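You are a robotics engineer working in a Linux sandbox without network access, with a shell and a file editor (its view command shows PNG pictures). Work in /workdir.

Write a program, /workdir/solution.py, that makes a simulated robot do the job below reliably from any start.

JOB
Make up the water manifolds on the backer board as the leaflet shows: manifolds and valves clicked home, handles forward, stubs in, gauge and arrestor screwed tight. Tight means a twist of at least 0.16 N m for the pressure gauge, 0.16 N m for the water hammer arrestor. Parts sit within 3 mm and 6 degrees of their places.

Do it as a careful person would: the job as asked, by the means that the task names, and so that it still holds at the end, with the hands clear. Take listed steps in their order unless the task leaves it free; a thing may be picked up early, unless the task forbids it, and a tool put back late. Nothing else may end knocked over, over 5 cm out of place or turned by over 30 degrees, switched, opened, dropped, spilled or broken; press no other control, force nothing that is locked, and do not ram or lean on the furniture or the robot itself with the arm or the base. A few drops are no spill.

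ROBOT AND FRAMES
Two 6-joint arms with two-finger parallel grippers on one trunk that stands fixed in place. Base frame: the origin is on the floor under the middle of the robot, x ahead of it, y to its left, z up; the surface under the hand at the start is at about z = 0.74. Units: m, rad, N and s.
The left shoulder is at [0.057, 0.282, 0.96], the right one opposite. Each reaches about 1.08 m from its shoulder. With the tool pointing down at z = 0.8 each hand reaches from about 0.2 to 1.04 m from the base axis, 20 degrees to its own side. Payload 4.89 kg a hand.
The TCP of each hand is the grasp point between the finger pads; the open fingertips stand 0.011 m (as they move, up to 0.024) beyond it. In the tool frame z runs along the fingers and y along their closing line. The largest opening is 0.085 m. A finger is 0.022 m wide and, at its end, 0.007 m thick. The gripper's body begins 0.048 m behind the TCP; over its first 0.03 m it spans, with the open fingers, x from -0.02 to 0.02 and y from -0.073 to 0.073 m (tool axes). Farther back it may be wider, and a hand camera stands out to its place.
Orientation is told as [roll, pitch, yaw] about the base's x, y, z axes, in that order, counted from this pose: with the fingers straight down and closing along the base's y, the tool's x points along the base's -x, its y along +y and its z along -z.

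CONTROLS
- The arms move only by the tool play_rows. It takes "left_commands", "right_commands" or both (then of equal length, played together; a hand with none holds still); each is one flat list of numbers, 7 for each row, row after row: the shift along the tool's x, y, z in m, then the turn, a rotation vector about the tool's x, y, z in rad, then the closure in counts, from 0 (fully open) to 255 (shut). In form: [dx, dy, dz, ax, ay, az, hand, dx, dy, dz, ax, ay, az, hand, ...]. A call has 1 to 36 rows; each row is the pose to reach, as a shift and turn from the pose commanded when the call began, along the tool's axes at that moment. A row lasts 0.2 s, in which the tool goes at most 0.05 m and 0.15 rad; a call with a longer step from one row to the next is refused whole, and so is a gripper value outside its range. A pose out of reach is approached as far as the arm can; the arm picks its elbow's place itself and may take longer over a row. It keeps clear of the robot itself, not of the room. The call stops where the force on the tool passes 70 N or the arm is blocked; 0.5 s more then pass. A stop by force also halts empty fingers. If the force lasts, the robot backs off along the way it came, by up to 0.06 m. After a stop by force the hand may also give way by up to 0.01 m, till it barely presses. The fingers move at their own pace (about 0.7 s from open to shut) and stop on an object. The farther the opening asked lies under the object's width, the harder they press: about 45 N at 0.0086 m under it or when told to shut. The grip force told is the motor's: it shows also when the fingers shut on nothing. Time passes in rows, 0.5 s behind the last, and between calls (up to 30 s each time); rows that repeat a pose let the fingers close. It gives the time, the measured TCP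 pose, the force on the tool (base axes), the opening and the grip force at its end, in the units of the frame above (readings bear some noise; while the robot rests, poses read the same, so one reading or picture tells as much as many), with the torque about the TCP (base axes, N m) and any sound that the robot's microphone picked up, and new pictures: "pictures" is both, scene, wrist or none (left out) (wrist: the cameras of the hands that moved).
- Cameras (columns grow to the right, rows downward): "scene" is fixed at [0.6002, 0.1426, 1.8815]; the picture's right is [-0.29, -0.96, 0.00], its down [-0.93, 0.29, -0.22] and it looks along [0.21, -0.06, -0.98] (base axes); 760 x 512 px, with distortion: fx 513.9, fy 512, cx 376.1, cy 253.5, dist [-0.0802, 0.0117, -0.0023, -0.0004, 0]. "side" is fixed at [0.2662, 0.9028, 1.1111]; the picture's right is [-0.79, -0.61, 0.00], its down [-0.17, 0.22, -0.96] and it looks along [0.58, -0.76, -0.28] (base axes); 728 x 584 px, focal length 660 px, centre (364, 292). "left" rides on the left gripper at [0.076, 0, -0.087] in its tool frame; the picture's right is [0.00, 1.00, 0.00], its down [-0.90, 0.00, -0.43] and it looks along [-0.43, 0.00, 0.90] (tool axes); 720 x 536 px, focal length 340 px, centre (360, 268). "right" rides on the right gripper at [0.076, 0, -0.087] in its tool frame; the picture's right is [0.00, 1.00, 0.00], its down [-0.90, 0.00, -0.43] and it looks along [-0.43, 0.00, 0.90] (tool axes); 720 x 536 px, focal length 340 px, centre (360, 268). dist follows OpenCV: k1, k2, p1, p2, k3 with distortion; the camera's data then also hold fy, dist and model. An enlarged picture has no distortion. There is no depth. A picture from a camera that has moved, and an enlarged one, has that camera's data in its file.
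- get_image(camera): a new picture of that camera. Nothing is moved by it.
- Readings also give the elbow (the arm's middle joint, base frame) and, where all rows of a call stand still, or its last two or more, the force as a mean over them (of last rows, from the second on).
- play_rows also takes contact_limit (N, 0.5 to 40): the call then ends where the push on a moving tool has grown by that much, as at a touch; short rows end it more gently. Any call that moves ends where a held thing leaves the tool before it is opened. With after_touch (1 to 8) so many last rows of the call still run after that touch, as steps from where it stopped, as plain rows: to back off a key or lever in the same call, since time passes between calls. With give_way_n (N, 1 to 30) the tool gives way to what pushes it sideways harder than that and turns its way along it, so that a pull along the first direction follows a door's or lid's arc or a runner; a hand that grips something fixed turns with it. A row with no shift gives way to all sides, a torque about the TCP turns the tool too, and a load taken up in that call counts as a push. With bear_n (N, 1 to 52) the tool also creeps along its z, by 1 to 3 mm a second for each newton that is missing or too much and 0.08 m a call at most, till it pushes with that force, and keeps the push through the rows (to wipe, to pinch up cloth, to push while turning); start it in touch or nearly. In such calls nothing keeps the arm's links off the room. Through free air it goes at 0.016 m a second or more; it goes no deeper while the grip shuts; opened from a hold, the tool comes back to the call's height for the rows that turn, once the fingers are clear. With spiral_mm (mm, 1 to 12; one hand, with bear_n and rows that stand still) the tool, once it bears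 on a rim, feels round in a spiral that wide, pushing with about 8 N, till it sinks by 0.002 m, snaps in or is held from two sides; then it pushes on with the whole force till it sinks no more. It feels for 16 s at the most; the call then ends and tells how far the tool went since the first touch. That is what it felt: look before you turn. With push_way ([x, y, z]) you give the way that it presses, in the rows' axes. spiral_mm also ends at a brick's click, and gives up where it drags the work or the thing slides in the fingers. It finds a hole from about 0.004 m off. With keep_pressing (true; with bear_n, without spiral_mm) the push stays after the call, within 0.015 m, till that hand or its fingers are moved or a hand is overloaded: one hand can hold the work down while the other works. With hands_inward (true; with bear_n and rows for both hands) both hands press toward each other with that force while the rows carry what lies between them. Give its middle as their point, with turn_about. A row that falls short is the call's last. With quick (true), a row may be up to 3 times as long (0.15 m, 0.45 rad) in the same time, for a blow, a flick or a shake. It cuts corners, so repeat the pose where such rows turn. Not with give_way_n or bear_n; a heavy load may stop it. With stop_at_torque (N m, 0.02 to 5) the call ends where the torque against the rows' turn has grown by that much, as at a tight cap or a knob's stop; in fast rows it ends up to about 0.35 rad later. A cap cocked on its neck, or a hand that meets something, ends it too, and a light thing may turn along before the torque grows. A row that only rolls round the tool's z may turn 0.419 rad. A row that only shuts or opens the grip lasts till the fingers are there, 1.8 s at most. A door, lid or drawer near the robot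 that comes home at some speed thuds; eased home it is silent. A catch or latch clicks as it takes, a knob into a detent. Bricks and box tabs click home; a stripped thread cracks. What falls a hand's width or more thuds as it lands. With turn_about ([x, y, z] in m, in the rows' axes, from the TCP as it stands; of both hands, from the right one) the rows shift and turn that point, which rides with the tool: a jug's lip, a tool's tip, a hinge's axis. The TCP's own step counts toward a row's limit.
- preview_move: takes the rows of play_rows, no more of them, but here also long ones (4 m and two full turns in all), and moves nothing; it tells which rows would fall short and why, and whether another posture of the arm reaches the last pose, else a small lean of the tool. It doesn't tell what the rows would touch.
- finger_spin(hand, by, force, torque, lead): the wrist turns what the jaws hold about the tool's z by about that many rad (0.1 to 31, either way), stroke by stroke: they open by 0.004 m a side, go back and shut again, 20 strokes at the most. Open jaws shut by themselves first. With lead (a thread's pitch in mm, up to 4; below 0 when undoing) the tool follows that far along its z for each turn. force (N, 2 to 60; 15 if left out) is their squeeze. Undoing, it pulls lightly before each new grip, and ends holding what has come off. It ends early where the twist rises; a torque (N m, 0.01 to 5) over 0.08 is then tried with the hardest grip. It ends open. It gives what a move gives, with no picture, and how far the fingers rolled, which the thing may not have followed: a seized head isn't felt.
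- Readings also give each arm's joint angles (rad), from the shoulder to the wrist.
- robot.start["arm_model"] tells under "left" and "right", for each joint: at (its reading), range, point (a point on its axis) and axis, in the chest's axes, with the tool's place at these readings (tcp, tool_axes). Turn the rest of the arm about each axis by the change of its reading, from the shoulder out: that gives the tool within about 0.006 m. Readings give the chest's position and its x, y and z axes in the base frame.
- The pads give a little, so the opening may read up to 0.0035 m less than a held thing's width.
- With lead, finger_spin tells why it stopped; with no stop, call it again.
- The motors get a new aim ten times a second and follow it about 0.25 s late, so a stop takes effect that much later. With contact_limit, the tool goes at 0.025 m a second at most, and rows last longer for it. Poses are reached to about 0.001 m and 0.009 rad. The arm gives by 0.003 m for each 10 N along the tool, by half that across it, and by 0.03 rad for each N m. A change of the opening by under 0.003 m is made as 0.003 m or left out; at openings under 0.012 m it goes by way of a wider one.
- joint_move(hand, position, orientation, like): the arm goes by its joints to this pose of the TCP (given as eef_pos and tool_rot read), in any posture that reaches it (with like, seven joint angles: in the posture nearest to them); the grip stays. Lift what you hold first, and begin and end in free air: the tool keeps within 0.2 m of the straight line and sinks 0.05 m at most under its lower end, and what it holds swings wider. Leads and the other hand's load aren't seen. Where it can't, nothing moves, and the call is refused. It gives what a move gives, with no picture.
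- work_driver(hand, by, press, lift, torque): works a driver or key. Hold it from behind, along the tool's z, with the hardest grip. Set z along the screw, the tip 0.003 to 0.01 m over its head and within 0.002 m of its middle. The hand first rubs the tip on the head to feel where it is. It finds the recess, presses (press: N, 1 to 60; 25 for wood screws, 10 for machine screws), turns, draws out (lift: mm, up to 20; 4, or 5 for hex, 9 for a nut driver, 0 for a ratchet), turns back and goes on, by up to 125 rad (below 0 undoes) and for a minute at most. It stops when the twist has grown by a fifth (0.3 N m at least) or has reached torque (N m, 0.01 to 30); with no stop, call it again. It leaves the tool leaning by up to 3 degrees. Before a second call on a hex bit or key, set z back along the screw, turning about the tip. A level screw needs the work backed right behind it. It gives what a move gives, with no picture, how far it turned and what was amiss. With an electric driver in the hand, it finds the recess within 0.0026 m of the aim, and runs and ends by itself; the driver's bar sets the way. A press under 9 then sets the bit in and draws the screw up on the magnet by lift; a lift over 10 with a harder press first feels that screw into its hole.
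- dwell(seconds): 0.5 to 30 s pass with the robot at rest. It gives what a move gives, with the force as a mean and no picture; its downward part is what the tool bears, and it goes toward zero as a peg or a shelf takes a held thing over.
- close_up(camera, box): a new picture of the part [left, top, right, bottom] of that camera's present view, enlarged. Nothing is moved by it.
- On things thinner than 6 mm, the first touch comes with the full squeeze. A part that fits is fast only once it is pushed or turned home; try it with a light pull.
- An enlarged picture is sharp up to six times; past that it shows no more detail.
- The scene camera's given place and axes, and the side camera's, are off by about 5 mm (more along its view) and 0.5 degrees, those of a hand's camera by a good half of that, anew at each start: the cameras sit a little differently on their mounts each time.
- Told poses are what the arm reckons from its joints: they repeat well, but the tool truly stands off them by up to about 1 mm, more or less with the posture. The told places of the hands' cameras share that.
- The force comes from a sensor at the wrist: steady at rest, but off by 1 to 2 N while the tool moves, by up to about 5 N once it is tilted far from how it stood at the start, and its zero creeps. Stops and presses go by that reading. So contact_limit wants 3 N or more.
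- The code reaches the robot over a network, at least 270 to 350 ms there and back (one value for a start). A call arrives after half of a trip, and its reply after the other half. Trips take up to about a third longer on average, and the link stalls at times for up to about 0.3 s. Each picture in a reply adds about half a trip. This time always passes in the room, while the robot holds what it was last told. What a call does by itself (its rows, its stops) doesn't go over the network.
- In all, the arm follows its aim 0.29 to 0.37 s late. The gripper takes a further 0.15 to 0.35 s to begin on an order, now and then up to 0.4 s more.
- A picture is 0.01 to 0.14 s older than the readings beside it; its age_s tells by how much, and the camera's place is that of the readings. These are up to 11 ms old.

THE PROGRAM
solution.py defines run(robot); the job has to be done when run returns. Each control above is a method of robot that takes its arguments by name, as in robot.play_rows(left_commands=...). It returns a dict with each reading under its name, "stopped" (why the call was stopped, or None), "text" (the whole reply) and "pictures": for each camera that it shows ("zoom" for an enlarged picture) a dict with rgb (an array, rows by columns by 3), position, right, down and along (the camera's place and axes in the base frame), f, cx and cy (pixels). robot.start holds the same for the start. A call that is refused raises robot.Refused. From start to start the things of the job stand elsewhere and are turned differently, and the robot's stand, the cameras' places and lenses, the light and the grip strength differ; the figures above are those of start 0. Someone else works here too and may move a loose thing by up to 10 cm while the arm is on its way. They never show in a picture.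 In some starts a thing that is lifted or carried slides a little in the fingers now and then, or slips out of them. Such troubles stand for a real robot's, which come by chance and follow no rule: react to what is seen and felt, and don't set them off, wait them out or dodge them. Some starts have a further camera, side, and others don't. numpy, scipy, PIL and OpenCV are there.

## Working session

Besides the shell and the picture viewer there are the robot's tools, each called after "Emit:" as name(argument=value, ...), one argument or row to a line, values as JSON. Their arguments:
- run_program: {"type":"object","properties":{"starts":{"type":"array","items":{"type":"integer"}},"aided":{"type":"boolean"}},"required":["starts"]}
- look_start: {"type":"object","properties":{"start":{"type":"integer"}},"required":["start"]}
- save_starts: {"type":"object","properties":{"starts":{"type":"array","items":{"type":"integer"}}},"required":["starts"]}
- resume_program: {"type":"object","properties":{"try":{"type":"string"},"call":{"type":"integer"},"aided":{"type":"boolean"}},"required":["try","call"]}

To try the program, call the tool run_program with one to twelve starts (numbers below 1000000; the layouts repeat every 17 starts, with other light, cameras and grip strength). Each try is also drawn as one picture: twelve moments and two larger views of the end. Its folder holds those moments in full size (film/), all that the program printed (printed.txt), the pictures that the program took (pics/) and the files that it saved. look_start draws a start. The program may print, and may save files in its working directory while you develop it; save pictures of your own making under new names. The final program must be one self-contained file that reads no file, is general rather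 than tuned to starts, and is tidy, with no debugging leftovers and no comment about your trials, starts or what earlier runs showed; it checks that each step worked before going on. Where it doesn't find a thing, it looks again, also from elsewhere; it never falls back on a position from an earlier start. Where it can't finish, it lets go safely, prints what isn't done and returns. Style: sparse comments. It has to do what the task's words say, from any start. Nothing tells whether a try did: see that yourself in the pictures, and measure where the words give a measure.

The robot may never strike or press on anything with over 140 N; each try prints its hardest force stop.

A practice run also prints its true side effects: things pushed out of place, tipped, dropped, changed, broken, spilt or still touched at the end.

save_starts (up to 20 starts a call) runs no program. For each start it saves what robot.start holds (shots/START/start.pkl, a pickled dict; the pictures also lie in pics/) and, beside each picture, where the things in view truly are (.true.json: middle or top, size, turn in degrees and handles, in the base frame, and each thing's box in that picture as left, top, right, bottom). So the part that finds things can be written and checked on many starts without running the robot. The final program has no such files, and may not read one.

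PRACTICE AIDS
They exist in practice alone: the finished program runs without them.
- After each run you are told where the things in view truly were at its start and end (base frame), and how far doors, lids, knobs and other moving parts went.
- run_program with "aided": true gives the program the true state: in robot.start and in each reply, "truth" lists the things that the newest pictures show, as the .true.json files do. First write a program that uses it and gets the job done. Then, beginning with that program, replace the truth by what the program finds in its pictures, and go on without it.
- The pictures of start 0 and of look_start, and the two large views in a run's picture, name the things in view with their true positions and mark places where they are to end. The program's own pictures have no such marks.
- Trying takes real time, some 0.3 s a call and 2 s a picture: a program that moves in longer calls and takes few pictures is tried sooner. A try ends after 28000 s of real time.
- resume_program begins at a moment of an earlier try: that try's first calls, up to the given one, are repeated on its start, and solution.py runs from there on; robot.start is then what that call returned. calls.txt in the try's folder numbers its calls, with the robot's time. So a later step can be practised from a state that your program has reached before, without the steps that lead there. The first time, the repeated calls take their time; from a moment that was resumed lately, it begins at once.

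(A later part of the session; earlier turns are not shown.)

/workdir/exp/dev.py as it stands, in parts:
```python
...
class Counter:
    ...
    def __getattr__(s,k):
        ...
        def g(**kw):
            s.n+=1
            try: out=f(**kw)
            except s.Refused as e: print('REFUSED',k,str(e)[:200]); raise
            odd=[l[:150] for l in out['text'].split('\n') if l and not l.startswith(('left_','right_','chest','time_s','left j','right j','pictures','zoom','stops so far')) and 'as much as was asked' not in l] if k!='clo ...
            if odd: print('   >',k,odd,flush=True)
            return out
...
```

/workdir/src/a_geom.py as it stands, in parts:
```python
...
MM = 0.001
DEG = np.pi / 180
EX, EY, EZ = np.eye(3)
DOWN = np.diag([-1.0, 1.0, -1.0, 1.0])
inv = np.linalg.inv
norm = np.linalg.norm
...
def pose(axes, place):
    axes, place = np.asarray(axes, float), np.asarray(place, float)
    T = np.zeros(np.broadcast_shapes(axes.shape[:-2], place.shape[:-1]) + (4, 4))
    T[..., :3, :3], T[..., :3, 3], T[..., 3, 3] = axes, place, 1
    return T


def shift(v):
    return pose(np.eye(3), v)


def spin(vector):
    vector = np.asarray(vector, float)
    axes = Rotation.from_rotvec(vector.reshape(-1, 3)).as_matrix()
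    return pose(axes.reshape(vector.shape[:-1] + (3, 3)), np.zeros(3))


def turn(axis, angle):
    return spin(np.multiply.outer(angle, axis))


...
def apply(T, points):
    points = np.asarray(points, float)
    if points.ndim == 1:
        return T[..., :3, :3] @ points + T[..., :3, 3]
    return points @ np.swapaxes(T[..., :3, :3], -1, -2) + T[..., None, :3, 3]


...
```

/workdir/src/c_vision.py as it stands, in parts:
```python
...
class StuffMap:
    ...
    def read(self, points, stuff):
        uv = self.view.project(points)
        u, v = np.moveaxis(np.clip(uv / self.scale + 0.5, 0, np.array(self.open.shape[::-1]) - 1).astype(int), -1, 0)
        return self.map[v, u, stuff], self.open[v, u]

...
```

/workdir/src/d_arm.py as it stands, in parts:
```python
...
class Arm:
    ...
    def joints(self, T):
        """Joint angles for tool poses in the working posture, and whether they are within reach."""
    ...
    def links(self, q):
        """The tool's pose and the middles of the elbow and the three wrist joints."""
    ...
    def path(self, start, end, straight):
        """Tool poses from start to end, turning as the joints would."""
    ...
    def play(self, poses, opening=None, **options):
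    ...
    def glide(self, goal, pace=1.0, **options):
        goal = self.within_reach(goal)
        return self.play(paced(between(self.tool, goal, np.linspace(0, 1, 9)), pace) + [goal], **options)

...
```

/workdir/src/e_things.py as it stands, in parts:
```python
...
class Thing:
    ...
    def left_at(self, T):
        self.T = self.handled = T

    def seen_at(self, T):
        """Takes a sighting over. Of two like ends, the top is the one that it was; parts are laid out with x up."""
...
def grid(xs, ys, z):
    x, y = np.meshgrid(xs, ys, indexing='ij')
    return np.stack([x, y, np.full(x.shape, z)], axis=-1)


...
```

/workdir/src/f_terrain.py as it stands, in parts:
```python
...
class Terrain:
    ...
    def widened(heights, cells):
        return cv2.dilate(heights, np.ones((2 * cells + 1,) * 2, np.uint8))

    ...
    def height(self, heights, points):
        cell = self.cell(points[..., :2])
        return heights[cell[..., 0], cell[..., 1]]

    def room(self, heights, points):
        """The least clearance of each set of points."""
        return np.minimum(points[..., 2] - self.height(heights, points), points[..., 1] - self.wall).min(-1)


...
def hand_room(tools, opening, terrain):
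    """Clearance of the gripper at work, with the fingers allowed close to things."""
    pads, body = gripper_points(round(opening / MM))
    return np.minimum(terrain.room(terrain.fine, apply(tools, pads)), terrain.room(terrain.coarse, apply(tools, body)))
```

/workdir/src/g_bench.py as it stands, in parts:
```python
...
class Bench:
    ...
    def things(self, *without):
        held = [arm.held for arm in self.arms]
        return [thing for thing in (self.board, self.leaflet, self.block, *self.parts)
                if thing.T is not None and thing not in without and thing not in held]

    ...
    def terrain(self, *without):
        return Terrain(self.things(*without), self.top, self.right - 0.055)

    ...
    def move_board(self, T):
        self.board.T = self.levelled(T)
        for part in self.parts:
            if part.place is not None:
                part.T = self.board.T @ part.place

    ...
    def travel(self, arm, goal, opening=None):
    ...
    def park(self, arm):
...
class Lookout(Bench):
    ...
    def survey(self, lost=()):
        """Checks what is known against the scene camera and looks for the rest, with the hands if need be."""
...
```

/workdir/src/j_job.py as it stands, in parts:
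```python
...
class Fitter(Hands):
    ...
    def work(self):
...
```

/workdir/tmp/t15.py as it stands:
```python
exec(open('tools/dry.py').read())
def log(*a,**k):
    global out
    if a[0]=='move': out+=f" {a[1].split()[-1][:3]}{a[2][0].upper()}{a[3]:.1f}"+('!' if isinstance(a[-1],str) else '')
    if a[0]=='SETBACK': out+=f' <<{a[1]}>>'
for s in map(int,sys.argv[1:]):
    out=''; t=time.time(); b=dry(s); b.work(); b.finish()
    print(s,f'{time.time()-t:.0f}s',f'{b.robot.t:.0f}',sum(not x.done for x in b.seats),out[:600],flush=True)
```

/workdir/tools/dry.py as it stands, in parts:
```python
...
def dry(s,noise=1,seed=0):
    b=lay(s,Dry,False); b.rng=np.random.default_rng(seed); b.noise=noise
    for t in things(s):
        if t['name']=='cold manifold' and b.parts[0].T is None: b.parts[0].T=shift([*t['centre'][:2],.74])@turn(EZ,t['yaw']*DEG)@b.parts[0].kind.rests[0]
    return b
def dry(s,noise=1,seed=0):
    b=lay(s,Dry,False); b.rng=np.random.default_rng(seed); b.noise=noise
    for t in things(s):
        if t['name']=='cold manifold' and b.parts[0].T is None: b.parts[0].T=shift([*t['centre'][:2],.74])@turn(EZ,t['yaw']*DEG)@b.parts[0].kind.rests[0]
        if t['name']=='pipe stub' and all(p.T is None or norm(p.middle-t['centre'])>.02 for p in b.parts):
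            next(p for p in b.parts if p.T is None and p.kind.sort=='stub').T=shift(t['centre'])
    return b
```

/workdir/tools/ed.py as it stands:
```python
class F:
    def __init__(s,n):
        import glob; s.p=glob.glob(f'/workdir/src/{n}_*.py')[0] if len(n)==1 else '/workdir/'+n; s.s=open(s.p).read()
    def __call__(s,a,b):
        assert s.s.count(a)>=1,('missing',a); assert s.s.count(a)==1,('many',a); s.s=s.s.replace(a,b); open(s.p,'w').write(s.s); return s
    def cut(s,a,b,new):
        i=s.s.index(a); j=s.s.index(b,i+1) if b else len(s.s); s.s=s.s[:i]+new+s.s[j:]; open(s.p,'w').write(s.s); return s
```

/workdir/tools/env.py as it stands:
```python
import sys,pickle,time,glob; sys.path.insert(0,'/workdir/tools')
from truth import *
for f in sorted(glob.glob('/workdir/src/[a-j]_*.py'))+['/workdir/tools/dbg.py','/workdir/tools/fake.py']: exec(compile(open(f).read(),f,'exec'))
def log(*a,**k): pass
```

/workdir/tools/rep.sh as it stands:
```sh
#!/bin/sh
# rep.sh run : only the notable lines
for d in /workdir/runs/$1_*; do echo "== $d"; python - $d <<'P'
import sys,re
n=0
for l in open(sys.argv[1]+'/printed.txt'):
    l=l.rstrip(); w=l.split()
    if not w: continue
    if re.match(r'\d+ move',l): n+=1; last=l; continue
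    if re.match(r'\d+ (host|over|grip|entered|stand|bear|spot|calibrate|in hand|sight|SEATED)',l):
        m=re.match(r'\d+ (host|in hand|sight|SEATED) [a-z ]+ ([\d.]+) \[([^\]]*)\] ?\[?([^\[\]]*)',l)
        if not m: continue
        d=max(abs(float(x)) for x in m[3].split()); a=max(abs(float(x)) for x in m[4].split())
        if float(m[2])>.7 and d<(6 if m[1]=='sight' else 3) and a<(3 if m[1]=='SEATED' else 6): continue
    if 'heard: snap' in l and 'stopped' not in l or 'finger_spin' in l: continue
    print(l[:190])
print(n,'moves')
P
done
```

```bash
cd /workdir && for f in runs/01[579]*/printed.txt; do echo == $f; grep -n -B3 -A2 "left the tool" $f | cut -c1-170; done | head -120
```

```text
== runs/015_start3/printed.txt
125-583 move cold valve left 0.0839 0.5152 [762.37 279.59 772.21] final 
126-587 sight cold valve 0.8191 [-2.68  0.92  0.  ] 0.4374 [58]
127-595 grip 26.8 [ 0.25 -0.14  0.35] 
128:   > play_rows ['stopped in row 5 (left hand): the held thing left the tool; the commanded pose is now the measured one']
129-597 SETBACK the cold valve slipped out 
130-601 spot cold valve 1 ([ 809.47 -104.21  752.18] 0.5297) 
== runs/015_start5/printed.txt
75-451 move pressure gauge right 0.00803 0.2917 [ 793.56 -262.64  761.18] final 
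76-461 sight pressure gauge 0.9413 [0.81 0.05 0.3 ] 0.1156 [33]
77-470 grip 42 [ 1.    0.64 -0.01] 
78:   > play_rows ['stopped in row 5 (right hand): the held thing left the tool; the commanded pose is now the measured one']
79:474 SETBACK the right hand did not get there (stopped in row 5 (right hand): the held thing left the tool; the commanded pose is now the measured one) 
80-480 spot pressure gauge 1 ([ 683.35 -215.57  780.76] 0.8972) 
81-480 survey [] [34]
--
203-905 move hot valve left 3.626 30.54 [781.85 325.6  754.53] [774.94 329.76 772.05] 
204-910 sight hot valve 0.9147 [0.49 0.19 0.34] 0.1013 [94]
205-918 grip 25.5 [ 0.11 -2.58  1.48] 
206:   > play_rows ['stopped in row 5 (left hand): the held thing left the tool; the commanded pose is now the measured one']
207-920 SETBACK the hot valve slipped out 
208-924 spot hot valve 1 ([784.   312.83 753.47] 0.9152) 
--
235-1009 move hot valve left 3.733 30.29 [916.49 221.34 754.55] [814.94 344.24 772.05] 
236-1013 sight hot valve 0.866 [0.08 0.85 0.01] 0.2397 [108]
237-1021 grip 26 [-0.23 -2.68  2.58] 
238:   > play_rows ['stopped in row 14 (left hand): the held thing left the tool; the commanded pose is now the measured one']
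239-1026 SETBACK the hot valve slipped out 
240-1031 spot hot valve 1 ([896.07 289.3  754.39] 0.7952) 
== runs/017_start5/printed.txt
30-166 move hot manifold right 6.993 30.1 [ 792.68 -263.56  752.93] [ 707.03 -379.97  740.  ] 
31-172 sight hot manifold 0.8225 [-0.47  0.32 -0.59] 0.5781 [11]
32-180 grip 15.7 [ 0.39 -0.96  0.14] 
33:   > play_rows ['stopped in row 11 (right hand): the held thing left the tool; the commanded pose is now the measured one']
34-187 SETBACK the hot manifold slipped out 
35-192 spot hot manifold 1 ([ 672.35 -297.96  751.87] 0.7878) 
--
82-484 move pressure gauge left 1.219 0.1861 [913.3   88.18 761.09] final 
83-491 sight pressure gauge 0.9525 [2.23 1.84 0.54] 0.08098 [34]
84-499 grip 42.8 [-0.66 -0.74  1.25] 
85:   > play_rows ['stopped in row 1 (left hand): the held thing left the tool; the commanded pose is now the measured one']
86-504 SETBACK the pressure gauge slipped out 
87-509 spot pressure gauge 1 
--
152-894 move cold valve left 0.06763 0.7712 [694.8  437.53 773.31] final 
153-899 sight cold valve 0.8678 [-1.73 -1.81 -0.2 ] 0.8678 [66]
154-907 grip 26 [-0.65 -1.15  1.24] 
155:   > play_rows ['stopped in row 5 (left hand): the held thing left the tool; the commanded pose is now the measured one']
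156-910 SETBACK the cold valve slipped out 
157-915 spot cold valve 1 ([746.47 431.58 753.42] 0.6308) 
--
209-1138 move hot valve left 0.09171 0.3173 [653.99 337.99 772.51] final 
210-1143 sight hot valve 0.9066 [ 1.19  0.6  -0.07] 0.2725 [92]
211-1151 grip 26 [ 0.1  -1.35  1.27] 
212:   > play_rows ['stopped in row 5 (left hand): the held thing left the tool; the commanded pose is now the measured one']
213-1155 SETBACK the hot valve slipped out 
214-1159 spot hot valve 1 ([650.92 349.56 772.05] 0.8129) 
== runs/019_start17/printed.txt
== runs/019_start20/printed.txt
== runs/019_start26/printed.txt
85-576 move cold valve left 5.931 30.83 [552.67 394.55 754.52] [808.75 524.5  772.05] 
86-585 sight cold valve 0.8993 [ 1.1  -1.63  0.06] 0.3689 [37]
87-593 grip 25.7 [-2.86  1.44 -0.03] 
88:   > play_rows ['stopped in row 5 (left hand): the held thing left the tool; the commanded pose is now the measured one']
89-597 SETBACK the cold valve slipped out 
90-601 spot cold valve 1 ([538.   395.18 753.66] 0.7881) 
--
203-1110 move hot valve left 0.2107 0.302 [624.26 351.66 772.49] final 
204-1115 sight hot valve 0.8919 [ 0.67 -0.01  0.09] 0.473 [91]
205-1123 grip 24.7 [ 0.02 -0.08  0.45] 
206:   > play_rows ['stopped in row 4 (left hand): the held thing left the tool; the commanded pose is now the measured one']
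207-1129 SETBACK the hot valve slipped out 
208-1133 spot hot valve 1 ([628.68 272.96 771.45] 0.6203) 
== runs/019_start29/printed.txt
```

```bash
cd /workdir && tools/rep.sh 019 | sed -n '/start29/,$p' | cut -c1-200; python -c "import mujoco" 2>&1 | tail -1
```

```text
== /workdir/runs/019_start29
6 survey [] [] [1]
369 screwed 15.17 18.78 the twist at the wrist rose to the torque asked for
503 screwed 19.98 18.74 the twist at the wrist rose to the torque asked for
847 SEATED cold valve 0.7984 [ 0.04 -0.    4.82] [-0.45  0.12  0.13] [70]
852 SEATED cold valve 0.739 [0.29 0.05 5.42] [-0.1  -0.68  0.28] [71]
865 press [-0.06  0.82  4.17] [-0.36 -0.07  5.89]
867 press [0.04 0.62 4.17] [-0.86  0.03  9.29]
868 press [0.04 0.52 4.17] [-1.46  0.43 14.49]
870 press [0.14 0.42 4.17] [-2.26  0.93 19.69]
872 press [0.44 0.12 4.27] [-2.56  1.23 23.19]
873 press [0.54 0.32 4.27] [-2.36  0.13 27.79]
875 press [0.94 0.22 4.17] [-2.76  0.43 32.89]
877 press [ 0.64  0.42 -0.03] [-4.16  0.93 29.09]
   > play_rows ['the left tool went since the first touch: [-0.003, -0.0028, -0.0094]', 'stopped in row 3 (left hand): it sank and bears again, or is held from two sides; the commanded pose 
951 spiral [-2.23 -2.86 15.92] [-0.95  0.9   7.11]
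954 in hand hot valve 0.9031 [-0.46  0.15  3.71] [-0.53 -2.85 -0.02] [81]
979 SEATED hot valve 0.9347 [-0.14  0.28  4.35] [-0.3   0.24 -0.12] [85]
984 SEATED hot valve 0.9086 [-0.03  0.27  5.35] [-0.09 -0.26  0.13] [86]
996 press [0.35 0.25 4.17] [-1.35  0.09  6.59]
997 press [0.45 0.25 4.17] [-2.05  0.49 10.69]
999 press [0.65 0.15 4.17] [-3.15  0.59 16.69]
1001 press [1.05 0.05 4.27] [-3.35  0.49 22.39]
1002 press [ 0.95 -0.05  4.17] [-2.05  0.69 26.19]
1004 press [ 0.75 -0.25  0.17] [-3.75  0.89 24.39]
Done.
                                                                                                                                                                                              
25 moves
```

```bash
cd /workdir && cp -r src keep/src_0030 && sed -i "s/'zoom','stops so far'))/'zoom','stops so far','hardest press'))/" exp/dev.py && cat > exp/e30.py <<'P'


def run(robot):
    try:
        robot=Counter(robot); b=Fitter(robot); b.get_bearings=lambda:None; b.look_about=lambda h:[]
        b.survey(); ter=b.terrain()
        for arm,far,leanto,side in ((b.arms[0],0,80,0),(b.arms[0],1,80,0),(b.arms[1],0,80,0),(b.arms[1],1,80,0)):
            pts=grid(np.arange(.7,1.15,.02),np.arange(-.5,.6,.02),0.835).reshape(-1,3)
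            T=shift(pts)@turn(EZ,90*DEG)@DOWN
            head=np.arctan2(*(pts-arm.base)[:,1::-1].T)
            T=shift(pts)@turn(EZ,head)@turn(EY,-leanto*DEG)@turn(EZ,90*DEG)@DOWN
            q,ok=arm.joints(T); e,f,s,t=arm.links(q)[1]
            balls=np.stack([f,s,t,f+.4*(f-s),f+.25*(e-f),f+.5*(e-f)],1)
            ok&=(ter.height(ter.wide,balls[:,[0,1,3,4]])<b.top+.005).all(1)&(f[:,0]>b.front+.06)&(hand_room(T,.085,ter)>.01)&(ter.room(ter.wide,balls[:,[2,5]])>.06)
            if not ok.any(): print('none'); continue
            r=norm((f-arm.base)[:,:2],axis=1); k=np.where(ok,r if far else -r,-9).argmax()
            T=shift((b.top+.1-f[k,2])*EZ)@T[k]
            b.travel(arm,shift(.03*EZ)@T); arm.glide(T)
            for n in range(24):
                arm.play([shift(-n*2.5*MM*EZ)@T]*2)
                e,f,s,t=arm.links(arm.joints(arm.tool)[0])[1]
                if 'leant' in arm.reply['text'] or n==23:
                    print(arm.name,far,'height',f[2]-b.top,'cmd',.1-n*.0025,'slope',np.degrees(np.arcsin((e-f)[2]/.392)),f,arm.reply[arm.name+'_elbow'],e); break
            arm.glide(shift(.1*EZ)@T); b.park(arm)
    except Exception:
        traceback.print_exc(file=__import__('sys').stdout)
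    print(' '*2200+'.') if 0 else 0
P
./mk exp/e30.py
```

```text
(no output)
```

Emit:
run_program(
  starts=[9],
)

```text
start 9: the program ran to its end; ended at 136 s after 68 calls; force stops 0; side effects: none; picture: runs/020_start9/film.png
truly, at the start (base frame, m): backer board middle [0.637, 0.049, 0.76], turned 90.0 degrees; pipe stub middle [0.639, -0.196, 0.797], turned 168.0 degrees; pipe stub middle [0.68, -0.261, 0.797], turned 168.0 degrees; pipe stub middle [0.616, -0.304, 0.797], turned 168.0 degrees; pipe stub middle [0.692, -0.207, 0.797], turned 168.0 degrees; pipe stub middle [0.628, -0.25, 0.797], turned 168.0 degrees; pipe stub middle [0.669, -0.314, 0.797], turned 168.0 degrees; cold manifold middle [0.826, -0.008, 0.768], turned -96.0 degrees; cold shutoff valve middle [0.758, 0.403, 0.755], turned -171.0 degrees; cold shutoff valve middle [0.784, 0.31, 0.755], turned 49.0 degrees; cold shutoff valve middle [0.553, 0.393, 0.755], turned 176.0 degrees; cold shutoff valve middle [0.472, 0.242, 0.755], turned 99.0 degrees; pressure gauge middle [0.689, 0.332, 0.761], turned 12.0 degrees; hot manifold middle [0.822, -0.305, 0.753], turned -65.0 degrees; hot shutoff valve middle [0.607, 0.302, 0.755], turned 29.0 degrees; hot shutoff valve middle [0.659, 0.435, 0.755], turned -141.0 degrees
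truly, at the end (base frame, m): backer board middle [0.637, 0.049, 0.76], turned 90.0 degrees; pipe stub middle [0.639, -0.196, 0.797], turned 168.0 degrees; pipe stub middle [0.68, -0.261, 0.797], turned 168.0 degrees; pipe stub middle [0.616, -0.304, 0.797], turned 168.0 degrees; pipe stub middle [0.692, -0.207, 0.797], turned 168.0 degrees; pipe stub middle [0.628, -0.25, 0.797], turned 168.0 degrees; pipe stub middle [0.669, -0.314, 0.797], turned 168.0 degrees; cold manifold middle [0.826, -0.008, 0.768], turned -96.0 degrees; cold shutoff valve middle [0.758, 0.403, 0.755], turned -171.0 degrees; cold shutoff valve middle [0.784, 0.31, 0.755], turned 49.0 degrees; cold shutoff valve middle [0.553, 0.393, 0.755], turned 176.0 degrees; cold shutoff valve middle [0.472, 0.242, 0.755], turned 99.0 degrees; pressure gauge middle [0.689, 0.332, 0.761], turned 12.0 degrees; hot manifold middle [0.822, -0.305, 0.753], turned -65.0 degrees; hot shutoff valve middle [0.607, 0.302, 0.755], turned 29.0 degrees; hot shutoff valve middle [0.659, 0.435, 0.755], turned -141.0 degrees
7 spot cold manifold 1 ([839.8  143.18 743.1 ] 0.6481) 
7 spot hot manifold 1 ([ 812.18 -202.41  757.69] 0.8494) 
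7 spot cold valve 4 ([542.88 396.77 753.52] 0.8488) ([747.71 407.62 753.45] 0.84) ([786.27 321.45 753.48] 0.8352) ([469.18 252.75 753.44] 0.7829) 
7 spot hot valve 2 ([610.87 310.1  753.45] 0.8655) ([650.96 434.88 753.71] 0.8305) 
7 spot water hammer arrestor 1 ([796.77 529.55 754.04] 0.8341) 
7 spot pressure gauge 1 ([686.49 337.77 740.06] 0.8515) 
7 spot cold stub 4 ([ 620.65 -295.63  796.97] 0.856) ([ 641.64 -188.32  797.01] 0.8453) ([ 684.07 -252.07  797.06] 0.8427) ([ 694.57 -198.71  797.01] 0.8409) 
7 spot hot stub 2 ([ 673.08 -305.85  797.03] 0.8449) ([ 631.28 -242.18  797.  ] 0.8101) 
7 survey [] [] [1]
   > play_rows ['the left forearm leant on something, up to 18 N']
left 0 height 0.06844724582409145 cmd 0.0675 slope 69.53163409825865 [0.51 0.64 0.81] [0.3919, 0.576, 1.1752] [0.39 0.58 1.18]
   > play_rows ['the left forearm leant on something, up to 19 N']
   > play_rows ['the left forearm leant on something, up to 26 N']
left 1 height 0.0635917642340853 cmd 0.060000000000000005 slope 26.590231434471892 [0.82 0.59 0.8 ] [0.4752, 0.508, 0.9769] [0.47 0.51 0.98]
   > play_rows ['the left forearm leant on something, up to 24 N']
   > play_rows ['the right forearm leant on something, up to 12 N']
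right 0 height 0.06858070525791715 cmd 0.0675 slope 74.34398552018423 [ 0.51 -0.55  0.81] [0.4092, -0.5099, 1.1859] [ 0.41 -0.52  1.19]
   > play_rows ['the right forearm leant on something, up to 12 N']
Traceback (most recent call last):
  File "solution.py", line 2041, in run
    b.travel(arm,shift(.03*EZ)@T); arm.glide(T)
    ~~~~~~~~^^^^^^^^^^^^^^^^^^^^^
  File "solution.py", line 1164, in travel
    legs = self.route(arm, goal, max(arm.width, opening or 0))
  File "solution.py", line 1157, in route
    raise Blocked(f'there is no free way for the {arm.name} hand')
<run_path>.Blocked: there is no free way for the right hand
```

```bash
cd /workdir
python - <<'P'
import sys; sys.path.insert(0,'tools')
from ed import F
F('f')('''    """Heights of everything on the bench, with growing margins: fine, coarse, ample and wide."""
''','''    """Heights of everything on the bench, with growing margins: fine, coarse, ample and wide (for the arm)."""
''')('''        self.wide = self.widened(self.fine, 22)

''','''
    @functools.cached_property
    def wide(self):
        spread = norm(grid(*[np.arange(-9, 10) * 4 * self.CELL] * 2, 0), axis=-1)
        ball = np.where(spread < ARM_RADIUS, np.sqrt(abs(ARM_RADIUS ** 2 - spread ** 2)), -1)
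        heights = ndimage.grey_dilation(self.widened(self.fine, 2)[2::4, 2::4], structure=ball)
        return heights.repeat(4, 0).repeat(4, 1)

''')('''class Terrain:''','''ARM_RADIUS = 0.078


class Terrain:''')('''    balls = np.stack([elbow, (elbow + first) / 2, first, first + 0.15 * (first - second), second, third], axis=-2)
''','''    aside = second - first
    forearm = [elbow + share * (first - elbow) for share in np.arange(0, 1, 0.125)]
    wrist = [first - 0.15 * aside, first + 0.5 * aside, second, (second + third) / 2, third]
    balls = np.stack([elbow + aside, elbow + 0.5 * aside, *forearm, *wrist], axis=-2)
''')('''balls[..., 2:, :], hand]''','''balls[..., -len(wrist):, :], hand]''')('''    return np.minimum(terrain.room(terrain.wide, balls) - 0.055, own + give), reachable
''','''    room = np.minimum(terrain.room(terrain.wide, balls), balls[..., 1].min(-1) - terrain.wall - 0.06)
    return np.minimum(room, own + give), reachable
''')
P
export OMP_NUM_THREADS=1; (python tmp/t15.py 0 1 2 3 4 5 6 7 8 > tmp/o1.txt 2>&1 & python tmp/t15.py 9 10 11 12 13 14 15 16 > tmp/o2.txt 2>&1; wait); cat tmp/o1.txt tmp/o2.txt
```

```text
0 49s 742 0  manR6.0 manR0.7! manR7.6 manR0.5! arrL8.4 arrL5.9 arrL1.1! gauL0.0! valL5.8 valL0.2! valL6.0 valL0.2! valL6.2 valL0.3! valL9.3 valL0.2! valL7.2 valL1.5! valL10.3 valL6.7 valL1.0! stuR0.0! stuR0.0! stuR0.0! stuR1.0! stuR1.0! stuR0.7!
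1 51s 751 0  manL1.6! manR10.2 manR7.8 manR0.2! arrL7.6 arrL4.8 arrL0.0! gauL2.2 gauL0.1! valL5.8 valL0.1! valL5.9 valL0.1! valL7.9 valL0.1! valL8.5 valL5.9 valL0.1! valL6.7 valL0.1! valL6.8 valL0.1! stuL0.2! stuL0.5! stuR0.1! stuR0.0! stuR0.1! stuR0.0!
2 44s 682 0  manL0.2! manR7.5 manR0.2! arrL5.9 arrR0.0! gauL0.0! valL5.9 valL0.1! valL5.9 valL0.1! valL6.0 valL0.1! valL6.2 valL0.1! valL6.0 valL0.1! valL6.0 valL0.1! stuR0.1! stuR0.0! stuR0.0! stuR0.2! stuR0.1! stuR0.1!
3 49s 757 0  manR2.5! manR12.6 manR9.1 manR0.2! arrL10.1 arrL4.8 arrL0.0! gauL2.5 gauR0.0! valL5.7 valL0.1! valL5.8 valL0.1! valL5.8 valL0.1! valL6.5 valL0.7! valL5.8 valL0.1! valL8.4 valL0.1! stuR0.7! stuL2.9! stuR0.0! stuR0.0! stuR0.0! stuR0.0!
4 46s 751 0  manR0.7! manR8.1 manR0.7! arrL12.3 <<the water hammer arrestor sits badly in the hand>> arrL6.1 arrL0.0! gauR0.1! valL5.8 valL0.1! valL5.9 valL0.1! valL5.9 valL0.1! valL9.4 valL6.5 valL0.8! valL5.8 valL0.1! valL8.8 valL6.0 valL0.2! stuR0.9! stuR0.0! stuR0.0! stuR0.0! stuR0.0! stuR0.0!
5 44s 709 0  manL0.4! manR9.7 manR7.1 manR0.2! arrL5.1 arrL0.0! gauL0.4! valL5.9 valL0.1! valL5.9 valL0.1! valL6.0 valL0.1! valR6.9 valL0.1! valL5.7 valL0.1! valL6.0 valL0.1! stuL0.3! stuR0.1! stuR0.0! stuR0.1! stuR0.1! stuR0.1!
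6 49s 761 0  manR1.1! manR8.9 manR6.6 manR0.2! arrL5.2 arrL0.0! gauR2.3 gauR0.0! valL5.9 valL0.1! valL5.8 valL0.1! valL6.0 valL0.1! valR6.8 valL0.2! valL6.0 valL0.1! valL8.5 valL5.8 valL0.2! stuR0.0! stuR0.0! stuR0.0! stuR0.0! stuR0.0! stuR0.0!
7 49s 744 0  manL0.3! manR11.4 manR9.1 manR2.0! arrL5.0 arrL0.0! gauL0.1! valL5.9 valL0.1! valL6.1 valL0.1! valL6.2 valL0.1! valL8.6 valL5.9 valL0.1! valL5.7 valL0.1! valL9.4 valL6.8 valL0.1! stuR0.0! stuR0.0! stuR0.0! stuR0.0! stuR0.0! stuR0.0!
8 39s 725 0  manL0.4! manR10.4 manR8.0 manR0.3! arrL5.6 arrL0.0! gauL0.0! valL5.7 valL0.1! valL6.2 valL0.2! valL6.2 valL0.2! valL6.2 valL0.2! valL5.8 valL0.0! valL6.0 valL0.2! stuL0.2! stuR0.1! stuR0.0! stuR0.0! stuR0.3! stuR0.2!
9 45s 714 0  manL0.3! manR7.4 manR0.1! arrL5.3 arrL0.0! gauL0.0! valL6.0 valL0.2! valL5.9 valL0.2! valL6.2 valL0.3! valL8.9 valL6.0 valL0.3! valL6.1 valL0.2! valL6.2 valL0.2! stuR0.0! stuR0.0! stuR0.0! stuR0.1! stuR0.0! stuR0.0!
10 47s 693 0  manR0.2! manR6.9 manR0.2! arrL4.8 arrL0.0! gauL0.0! valL5.9 valL0.2! valL5.9 valL0.1! valL6.2 valL0.3! valR6.3 valR0.1! valL6.4 valR0.6! valR6.7 valR0.2! stuR0.0! stuR0.0! stuR0.1! stuR0.2! stuR0.0! stuR0.2!
11 51s 746 0  manR0.7! manR13.5 manR11.1 manR2.2! arrL5.1 arrL0.0! gauL0.0! valL5.9 valL0.3! valL5.9 valL0.2! valL8.4 valL5.8 valL0.1! valL9.6 valL7.0 valL0.2! valL6.6 valL1.0! valL6.3 valL0.5! stuR0.0! stuR0.0! stuR0.0! stuR0.0! stuR0.0! stuR0.0!
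12 43s 729 0  manL1.7! manR7.8 manR0.2! arrL5.1 arrL0.0! gauL1.5 gauR0.0! valL5.8 valL0.1! valL5.8 valL0.1! valL5.9 valL0.1! valL9.9 valL6.7 valL0.1! valL5.7 valL0.1! valL5.8 valL0.1! stuL0.8! stuR0.7! stuR1.1! stuR0.1! stuR0.2! stuR0.0!
13 53s 731 0  manR2.5! manR10.3 manR7.0 manR0.6! arrL5.2 arrL0.1! gauL0.0! valL5.9 valL0.2! valL6.0 valL0.2! valL7.0 valL0.2! valL9.5 valL6.9 valL0.2! valL6.7 valL1.1! valL6.7 valL0.9! stuR0.0! stuR0.0! stuR0.0! stuR0.0! stuR0.0! stuR0.0!
14 43s 707 0  manR1.6! manR9.4 manR0.9! arrL5.0 arrL0.0! gauL2.2 gauL0.0! valL5.9 valL0.2! valL5.8 valL0.2! valL5.9 valL0.1! valL6.1 valL0.3! valL6.9 valL1.3! valL6.6 valL0.9! stuR0.0! stuR0.0! stuR0.0! stuR0.0! stuR0.0! stuR0.0!
15 47s 738 0  manL0.3! manR10.2 manL7.2 manL0.2! arrL5.1 arrL0.0! gauL0.1! valL6.0 valL0.1! valL6.1 valL0.1! valL8.7 valL5.9 valL0.1! valL9.5 valL6.8 valL0.1! valL5.8 valL0.1! valL6.3 valL0.1! stuR0.1! stuR0.0! stuR0.0! stuR0.0! stuR0.1! stuR0.1!
16 42s 680 0  manR0.3! manR8.0 manR0.1! arrL6.3 arrL0.0! gauL0.0! valL6.2 valL0.4! valL6.1 valL0.3! valL6.1 valL0.3! valL9.6 valL7.0 valL0.2! valL5.9 valL0.3! valL6.1 valL0.2! stuR0.0! stuR0.0! stuR0.1! stuR0.2! stuR0.0! stuR0.2!
```

```bash
cd /workdir && cat > tools/settle.py <<'P'
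def heightmap(b,things,centre,half=.25,cell=.001):
    n=int(2*half/cell); low=centre[:2]-half; H=np.full((n,n),b.top)
    for t in things:
        for corners,planes in zip(t.shape.solids,t.shape.planes):
            c=apply(t.T,corners)[:,:2]; planes=planes@inv(t.T)
            lo=np.clip(((c.min(0)-low)/cell).astype(int),0,n); hi=np.clip(((c.max(0)-low)/cell).astype(int)+2,0,n)
            if (hi<=lo).any(): continue
            pts=grid(*(low[k]+cell*np.arange(lo[k],hi[k]) for k in(0,1)),0)
            up=np.where(abs(planes[:,2])<1e-4,1e-4,planes[:,2]); z=(-pts@planes[:,:3].T-planes[:,3])/up
            roof,floor=z[...,up>0].min(-1),z[...,up<0].max(-1)
            H[lo[0]:hi[0],lo[1]:hi[1]]=np.maximum(H[lo[0]:hi[0],lo[1]:hi[1]],np.where(roof>floor,roof,0))
    return H,low,cell
def settle(b,part,at,rng,friction=.25):
    H,low,cell=heightmap(b,b.things(part),at); sh=part.shape
    pts=np.vstack([sh.corners,sh.edge_at[::3],sh.skin[:500]]); com=sh.skin.mean(0); pts=pts-com
    def z(R,xy):
        p=np.einsum('nij,pj->npi',R,pts); c=np.clip(((p[...,:2]+xy[:,None]-low)/cell+.5).astype(int),0,len(H)-1)
        return (H[c[...,0],c[...,1]]-p[...,2]).max(1)
    R=Rotation.random(random_state=int(rng.integers(1e9))).as_matrix(); xy=at[:2].copy(); best=z(R[None],xy[None])[0]
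    for it in range(110):
        s=[1,.5,.2,.08][min(3,it//30+rng.integers(2))]
        dR=rng.normal(size=(30,3))*.15*s*[1,1,.4]; d=rng.normal(size=(30,2))*.004*s*rng.integers(0,2,(30,1))
        Rs=spin(dR)[:,:3,:3]@R; zs=z(Rs,xy+d); e=zs+friction*(.3*norm(d,axis=1)+.3*sh.radius*abs(dR[:,2]))
        k=e.argmin()
        if e[k]<best: R,xy,best=Rs[k],xy+d[k],zs[k]
    return pose(R,[*xy,best])@shift(-com)
P
cat > tmp/u3.py <<'P'
# u3 seed case count [board|any]: fallen parts, dry recovery
exec(open('tools/dry.py').read()); exec(open('tools/settle.py').read())
np.set_printoptions(precision=2,suppress=True,linewidth=200)
def log(*a,**k):
    global out
    if a[0]=='move': out+=f" {a[1].split()[-1][:3]}{a[2][0].upper()}{a[3]:.1f}"+('!' if isinstance(a[-1],str) else '')
    if a[0]=='SETBACK': out+=f' <<{str(a[1])[:40]}>>'
    if a[0]=='drag': out+=' DRAG'
def scene(case,seed,where):
    rng=np.random.default_rng([seed,ord(case)])
    s=int(rng.integers(17)); b=dry(s); b.tints={'left':1}
    k={'m':int(rng.integers(2)),'a':2,'g':3,'v':int(rng.integers(4,10)),'s':int(rng.integers(10,16))}[case]
    for seat,part in zip(b.seats[:k],b.parts): seat.part=part; part.place=seat.place; seat.done=True
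    b.move_board(b.board.T); part=b.parts[k]
    if case=='m' and k==1: pass
    goal=(b.board.T@b.seats[k].place)@np.r_[part.shape.middle,1]
    while True:
        u=rng.uniform(.5,1) if where=='board' else rng.uniform()**1.5
        at=part.middle*(1-u)+goal[:3]*u+rng.normal(size=3)*.03
        T=settle(b,part,at,rng); m=apply(T,part.shape.middle)
        if m[0]>b.front+.01: break
    part.left_at(T); part.seen_at(T)
    b.seats=b.seats[:k+1]; return b,part,s,k
if __name__=='__main__':
  for case in sys.argv[2]:
    for seed in range(int(sys.argv[1]),int(sys.argv[1])+int(sys.argv[3])):
        b,part,s,k=scene(case,seed,sys.argv[4])
        out=f'{case} {seed} lay {s} seat {k} on board {apply(inv(b.board.T),part.middle)*1e3} up {part.T[2,:3]}'; t=time.time(); b.work()
        print('OK  ' if b.seats[k].done else 'FAIL',f'{time.time()-t:.0f}s',out[:230],flush=True)
P
export OMP_NUM_THREADS=1; (timeout 550 python tmp/u3.py 0 vg 14 any > tmp/o1.txt 2>&1 & timeout 550 python tmp/u3.py 0 sam 12 any > tmp/o2.txt 2>&1; wait); cat tmp/o1.txt tmp/o2.txt
```

```text
OK   4s v 0 lay 7 seat 8 on board [-236.2     6.89   14.5 ] up [ 0.99 -0.15 -0.  ] valL5.9 valL0.1!
OK   6s v 1 lay 10 seat 5 on board [ 260.96 -185.65   14.5 ] up [ 0.99 -0.14  0.  ] valL5.9 valL0.1!
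OK   5s v 2 lay 6 seat 8 on board [-174.56 -118.54   21.17] up [ 0.91  0.27 -0.33] valL6.0 valL0.1!
OK   3s v 3 lay 2 seat 9 on board [-294.39  -81.2    14.52] up [ 0.99 -0.15 -0.  ] valL6.0 valL0.1!
OK   3s v 4 lay 6 seat 9 on board [-270.61 -119.89   14.49] up [-0.99 -0.14  0.  ] valL6.2 valL0.2!
OK   6s v 5 lay 5 seat 5 on board [-214.62   -1.17   14.49] up [ 0.99 -0.14  0.  ] valL5.7 valL0.0!
OK   4s v 6 lay 12 seat 5 on board [-279.91  214.77   14.49] up [-0.99 -0.14 -0.  ] valL5.8 valL0.1!
OK   5s v 7 lay 1 seat 5 on board [-160.32   -4.09   36.44] up [-0.98  0.07  0.18] valL5.7 valL0.1!
OK   5s v 8 lay 10 seat 6 on board [211.99  -1.67  19.94] up [-0.    0.89 -0.46] valL5.9 valL0.1!
OK   7s v 9 lay 0 seat 4 on board [236.25  56.46  14.48] up [ 0.99 -0.14 -0.  ] valL5.8 valL0.2!
OK   3s v 10 lay 1 seat 9 on board [-396.14   51.89   14.49] up [ 0.99 -0.14 -0.  ] valL5.7 valL0.1!
OK   4s v 11 lay 15 seat 8 on board [-357.47  -23.68   14.5 ] up [ 0.99 -0.14 -0.  ] valL5.9 valL0.1!
OK   5s v 12 lay 3 seat 4 on board [-163.69   -7.97   35.14] up [-0.88 -0.48  0.  ] valL5.7 valL0.1!
OK   6s v 13 lay 7 seat 4 on board [-269.04 -139.82   14.48] up [-0.99 -0.14 -0.  ] valL5.8 valL0.1!
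OK   3s g 0 lay 14 seat 3 on board [ 129.93 -117.24   18.54] up [ 0.9  -0.    0.43] gauL4.0 gauL0.0!
OK   4s g 1 lay 8 seat 3 on board [-223.27  220.62   21.01] up [ 0.  0. -1.] gauL10.7 gauL4.5 gauL0.0!
OK   4s g 2 lay 13 seat 3 on board [240.95  98.75  21.02] up [-0. -0. -1.] gauL10.6 gauL4.4 gauL0.0!
OK   2s g 3 lay 7 seat 3 on board [-282.17  167.8    18.54] up [ 0.9  -0.    0.43] gauL3.4 gauL0.1!
OK   2s g 4 lay 7 seat 3 on board [ 22.56 107.42  21.01] up [0. 0. 1.] gauR0.1!
OK   3s g 5 lay 13 seat 3 on board [168.86 117.35  19.02] up [0.93 0.   0.38] gauL4.0 gauL0.0!
OK   2s g 6 lay 14 seat 3 on board [ 156.21 -109.98   21.01] up [ 0. -0.  1.] gauL0.0!
OK   2s g 7 lay 2 seat 3 on board [-140.9     3.54   39.01] up [0. 0. 1.] gauL0.0!
OK   2s g 8 lay 15 seat 3 on board [-272.88  251.66   18.53] up [ 0.9  -0.    0.43] gauL3.6 gauL0.0!
OK   3s g 9 lay 12 seat 3 on board [-293.12  137.29   18.53] up [0.9  0.   0.43] gauL3.3 gauR0.0!
OK   2s g 10 lay 6 seat 3 on board [-264.93   69.81   18.54] up [0.9  0.   0.43] gauR3.8 gauR0.0!
OK   2s g 11 lay 11 seat 3 on board [131.26 128.    18.71] up [ 0.91 -0.    0.4 ] gauL3.4 gauL0.0!
OK   2s g 12 lay 7 seat 3 on board [-331.17  134.09   18.53] up [0.9  0.   0.43] gauL3.4 gauL0.1!
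OK   5s g 13 lay 12 seat 3 on board [-78.82 106.01  25.77] up [ 0.97  0.   -0.26] gauL7.0 gauR4.5 gauR0.0!
OK   2s s 0 lay 1 seat 14 on board [ -74.64 -109.69    7.95] up [1. 0. 0.] stuR0.1!
OK   2s s 1 lay 5 seat 11 on board [318.05 -80.98  43.94] up [ 1. -0.  0.] stuR0.1!
OK   4s s 2 lay 5 seat 15 on board [ 117.16 -122.99    7.94] up [ 1. -0.  0.] stuR10.3 stuR7.7 stuR0.1!
OK   5s s 3 lay 5 seat 13 on board [171.12  32.1   25.94] up [1. 0. 0.] stuR11.6 stuR7.2 stuR0.0!
FAIL 2s s 4 lay 14 seat 15 on board [-279.18  -43.86    7.94] up [ 1. -0.  0.] <<no hot stub is found that the hands can >> <<no hot stub is found that the hands can >> <<no hot stub is found that the hands can >>
OK   3s s 5 lay 1 seat 10 on board [ 71.85 -67.69  25.93] up [ 1. -0. -0.] stuL0.2!
OK   2s s 6 lay 7 seat 14 on board [441.23  63.72   7.94] up [ 1.  0. -0.] stuR0.0!
FAIL 6s s 7 lay 0 seat 13 on board [-209.17  -73.39    7.99] up [ 1. -0.  0.] <<no cold stub is found that the hands can>> <<no cold stub is found that the hands can>> <<no cold stub is found that the hands can>>
OK   2s s 8 lay 14 seat 11 on board [-127.91   87.35   25.94] up [ 1.  0. -0.] stuR0.0!
OK   4s s 9 lay 2 seat 13 on board [223.36  39.22   8.  ] up [ 1.  0. -0.] stuR7.2 stuR0.0! <<the cold stub sits badly in the hand>> stuR0.0!
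OK   2s s 10 lay 15 seat 12 on board [251.62 -60.64  43.93] up [ 1.  0. -0.] stuR0.0!
OK   2s s 11 lay 6 seat 12 on board [273.53  47.85   7.95] up [1. 0. 0.] stuR0.0!
OK   3s a 0 lay 13 seat 2 on board [367.19  77.43  14.04] up [ 1. -0. -0.] arrL5.0 arrL0.1!
OK   2s a 1 lay 15 seat 2 on board [-208.83  113.05   14.03] up [ 1. -0. -0.] arrL5.0 arrL0.0!
OK   2s a 2 lay 11 seat 2 on board [258.2   10.43  14.04] up [ 1. -0.  0.] arrL4.8 arrL0.0!
OK   3s a 3 lay 5 seat 2 on board [-276.95  200.55   14.03] up [ 1. -0.  0.] arrL7.7 arrL6.0 arrL0.0!
OK   3s a 4 lay 16 seat 2 on board [246.49  89.48  14.04] up [1. 0. 0.] arrL6.6 arrL0.0!
OK   3s a 5 lay 1 seat 2 on board [  20.71 -120.43   21.28] up [ 0.97  0.   -0.22] arrL5.8 arrR0.0!
OK   2s a 6 lay 14 seat 2 on board [ 303.8  -265.02   14.03] up [1. 0. 0.] arrL4.9 arrL0.0!
OK   4s a 7 lay 12 seat 2 on board [-302.63  -76.09   14.03] up [1. 0. 0.] arrL6.4 arrL0.0!
FAIL 11s a 8 lay 16 seat 2 on board [209.84  68.5   14.05] up [1. 0. 0.] <<no water hammer arrestor is found that t>> <<no water hammer arrestor is found that t>> <<no water hammer arrestor is found that t>>
OK   2s a 9 lay 14 seat 2 on board [163.59 -49.85  32.03] up [ 1. -0. -0.] arrL4.8 arrL0.0!
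OK   2s a 10 lay 14 seat 2 on board [ 343.76 -242.82   14.03] up [ 1. -0. -0.] arrL4.8 arrL0.0!
FAIL 12s a 11 lay 2 seat 2 on board [-84.72 -83.69  32.04] up [1. 0. 0.] <<no water hammer arrestor is found that t>> <<no water hammer arrestor is found that t>> <<no water hammer arrestor is found that t>>
OK   5s m 0 lay 6 seat 1 on board [88.77 30.62 67.99] up [ 0.45  0.78 -0.43] manR10.0 manR6.6 manR0.2!
OK   4s m 1 lay 2 seat 1 on board [213.95  32.93  19.67] up [-0.03 -0.89 -0.46] manR11.0 manR7.5 manR0.1!
OK   2s m 2 lay 9 seat 1 on board [-298.48 -163.11   29.68] up [ 0.19  0.98 -0.01] manL6.0!
OK   5s m 3 lay 6 seat 1 on board [ 85.12 100.04  42.76] up [ 0.41  0.68 -0.61] manR11.4 manR7.1 manR0.2!
OK   1s m 4 lay 2 seat 1 on board [295.13  39.64  51.72] up [-0.22  0.03  0.97] manR0.4!
OK   5s m 5 lay 0 seat 1 on board [-62.96 -77.18  31.06] up [-0. -1. -0.] manR9.5 manR6.9 manR0.5!
OK   2s m 6 lay 11 seat 0 on board [  52.2  -125.15   43.04] up [-0.09 -0.02  1.  ] manR0.3!
OK   5s m 7 lay 0 seat 1 on board [-220.6    73.75   19.37] up [ 0.04  0.93 -0.37] manR10.3 manR7.4 manR0.8!
OK   2s m 8 lay 5 seat 1 on board [201.47 126.92  28.  ] up [-0.  0.  1.] manR0.8!
OK   2s m 9 lay 5 seat 0 on board [-45.88 133.24  28.05] up [ 0. -0.  1.] manL0.2!
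OK   2s m 10 lay 7 seat 1 on board [144.08 109.21  28.04] up [ 0. -0.  1.] manR1.5!
OK   4s m 11 lay 1 seat 1 on board [167.71 130.19  19.94] up [ 0.07 -0.94 -0.34] manR10.7 manR7.4 manR0.1!
```

```bash
cd /workdir && awk '$1>=925 && $1<=975 || /^   >/' runs/019_start29/printed.txt | grep -v "snap\|finger" | cut -c1-200; awk '$1>=1195 && $1<=1240' runs/019_start17/printed.txt | cut -c1-200; grep -h "entered" runs/019*/printed.txt | awk '{gsub(/[\[\]]/," "); printf "%s(%s,%s) ", $5,$6,$7} END{print ""}'
```

```text
927 grip 24.8 [0.4  0.2  0.37] 
934 in hand hot valve 0.9072 [-0.51  0.8   0.42] [ 0.71 -0.17 -0.03] [77]
934 host hot manifold 0.8778 [-2.16 -1.9   0.42] [0.06 0.04 0.3 ] [78]
936 in hand hot valve 0.9039 [ 0.31  0.04 -0.29] [-0.1   0.13  0.07] [79]
936 host hot manifold 0.8642 [ 0.22 -0.02  0.22] [0.03 0.04 0.05] [80]
938 over [ 0.57  0.14 27.72] 
943 entered [ 0.97  0.04 25.32] [-1.7   1.12 12.71] 
   > play_rows ['the left tool went since the first touch: [-0.003, -0.0028, -0.0094]', 'stopped in row 3 (left hand): it sank and bears again, or is held from two sides; the commanded pose is now the
951 spiral [-2.23 -2.86 15.92] [-0.95  0.9   7.11] 
954 in hand hot valve 0.9031 [-0.46  0.15  3.71] [-0.53 -2.85 -0.02] [81]
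954 host hot manifold 0.8902 [-0.17 -0.13  0.16] [ 0.02  0.04 -0.21] [82]
957 in hand hot valve 0.9048 [-0.06  0.03  0.11] [-0.06  0.03 -0.08] [83]
957 host hot manifold 0.8477 [0.37 0.02 0.05] [0.02 0.04 0.22] [84]
959 over [ 0.3   0.11 27.42] 
965 entered [0.2  0.31 7.02] [-1.72  0.98  9.28] 
968 bear 24 [0.5  0.11 5.42] [-4.48  1.81 21.75] 
971 bear 31 [0.7  0.21 4.62] [-6.14  2.3  29.62] 
1195 sight cold stub 0.9801 [ 2.77 -0.69 -0.04] 0.06129 [98]
1203 grip 15 [ 0.07 -0.29  0.71] 
1209 in hand cold stub 0.8448 [ 2.47 -0.1  -1.44] [0.75 1.47 0.  ] [99]
1209 host cold valve 0.8307 [-0.79  0.24 -0.03] [0.06 0.04 0.23] [100]
1211 in hand cold stub 0.8696 [-0.37  0.11  0.04] [-0.12 -0.51 -0.  ] [101]
1211 host cold valve 0.8326 [-0.9   0.32 -0.02] [ 0.04  0.05 -0.22] [102]
1213 over [-0.2  -0.19 28.23] 
1219 entered [ 0.6   0.41 21.73] [-0.95  0.38 13.27] 
1228 spiral [-0.9  -0.69  1.23] [-0.27  0.18  6.36] 
1234 SEATED cold stub 0.984 [ 1.24 -0.02 -0.52] [ 0.47 -0.82 -0.  ] [103]
1234 move cold stub right 0.01108 0.07831 [ 897.97 -242.9   797.03] final 
1239 sight cold stub 0.9836 [ 2.7  -0.71 -0.02] 0.1643 [104]
0.62(-2.06,-0.36) 0.88(-2.1,1.82) 4.17(-1.97,1.09) 11.01(-2.04,2.69) 6.48(-0.16,0.93) 5.84(-0.12,0.36) 5.02(-1.91,1.1) 5.74(-2.28,1.87) 6.68(-1.14,-0.72) 4.41(-1.97,0.58) 21.73(-0.95,0.38) -0.06(-1.71,-0.42) -0.02(-1.08,-0.68) -0.38(-0.91,-0.41) -0.64(-1.48,0.08) -0.82(0.96,-0.56) 1.35(-1.41,-0.74) 0.93(-2.38,-1.71) 4.04(-1.2,0.2) 5.34(0.19,-2.44) 6.07(-1.42,0.81) 6.26(-1.16,0.53) 6.66(-2.37,0.39) 5.15(-1.01,0.97) 5.11(-2.38,1.14) 6.05(-1.73,1.99) -0.54(-0.23,-0.91) 0.03(0.2,0.2) -0.41(-0.68,-0.63) -0.13(-1.21,-0.78) -0.35(-0.68,0.49) 0.47(-0.33,-0.56) 1.8(-2.91,1.09) 0.73(-0.29,-1.02) 4.23(-2.09,0.43) 5.26(-5.15,2.54) 6.44(-0.99,1.01) 5.72(-1.67,1.16) 6.72(-2.34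,1.39) 5.77(-2.57,1.34) 6.44(-1.71,0.99) -0.13(-1.07,-1.12) 0.11(-1.01,-0.32) -0.45(-1.27,-1.62) -0.67(-1.03,-0.29) -0.61(-0.62,-0.44) 1.12(-2.06,1.65) 0.59(-0.63,-2.88) 4.34(-1.5,0.76) 5.72(-0.21,-4.12) 6.49(-2.41,0.4) 6.27(1.07,0.64) 6.65(-2.2,0.59) 7.08(0.5,0.12) 25.32(-1.7,1.12) 7.02(-1.72,0.98) 5.8(-2.46,1.56) -0.39(-0.18,0.02) -0.2(-0.98,-0.67) -0.9(-0.7,-0.07) -0.93(-1.63,-0.72) -0.43(-1.11,-1.01) -0.53(-1.48,-1.11) 
```

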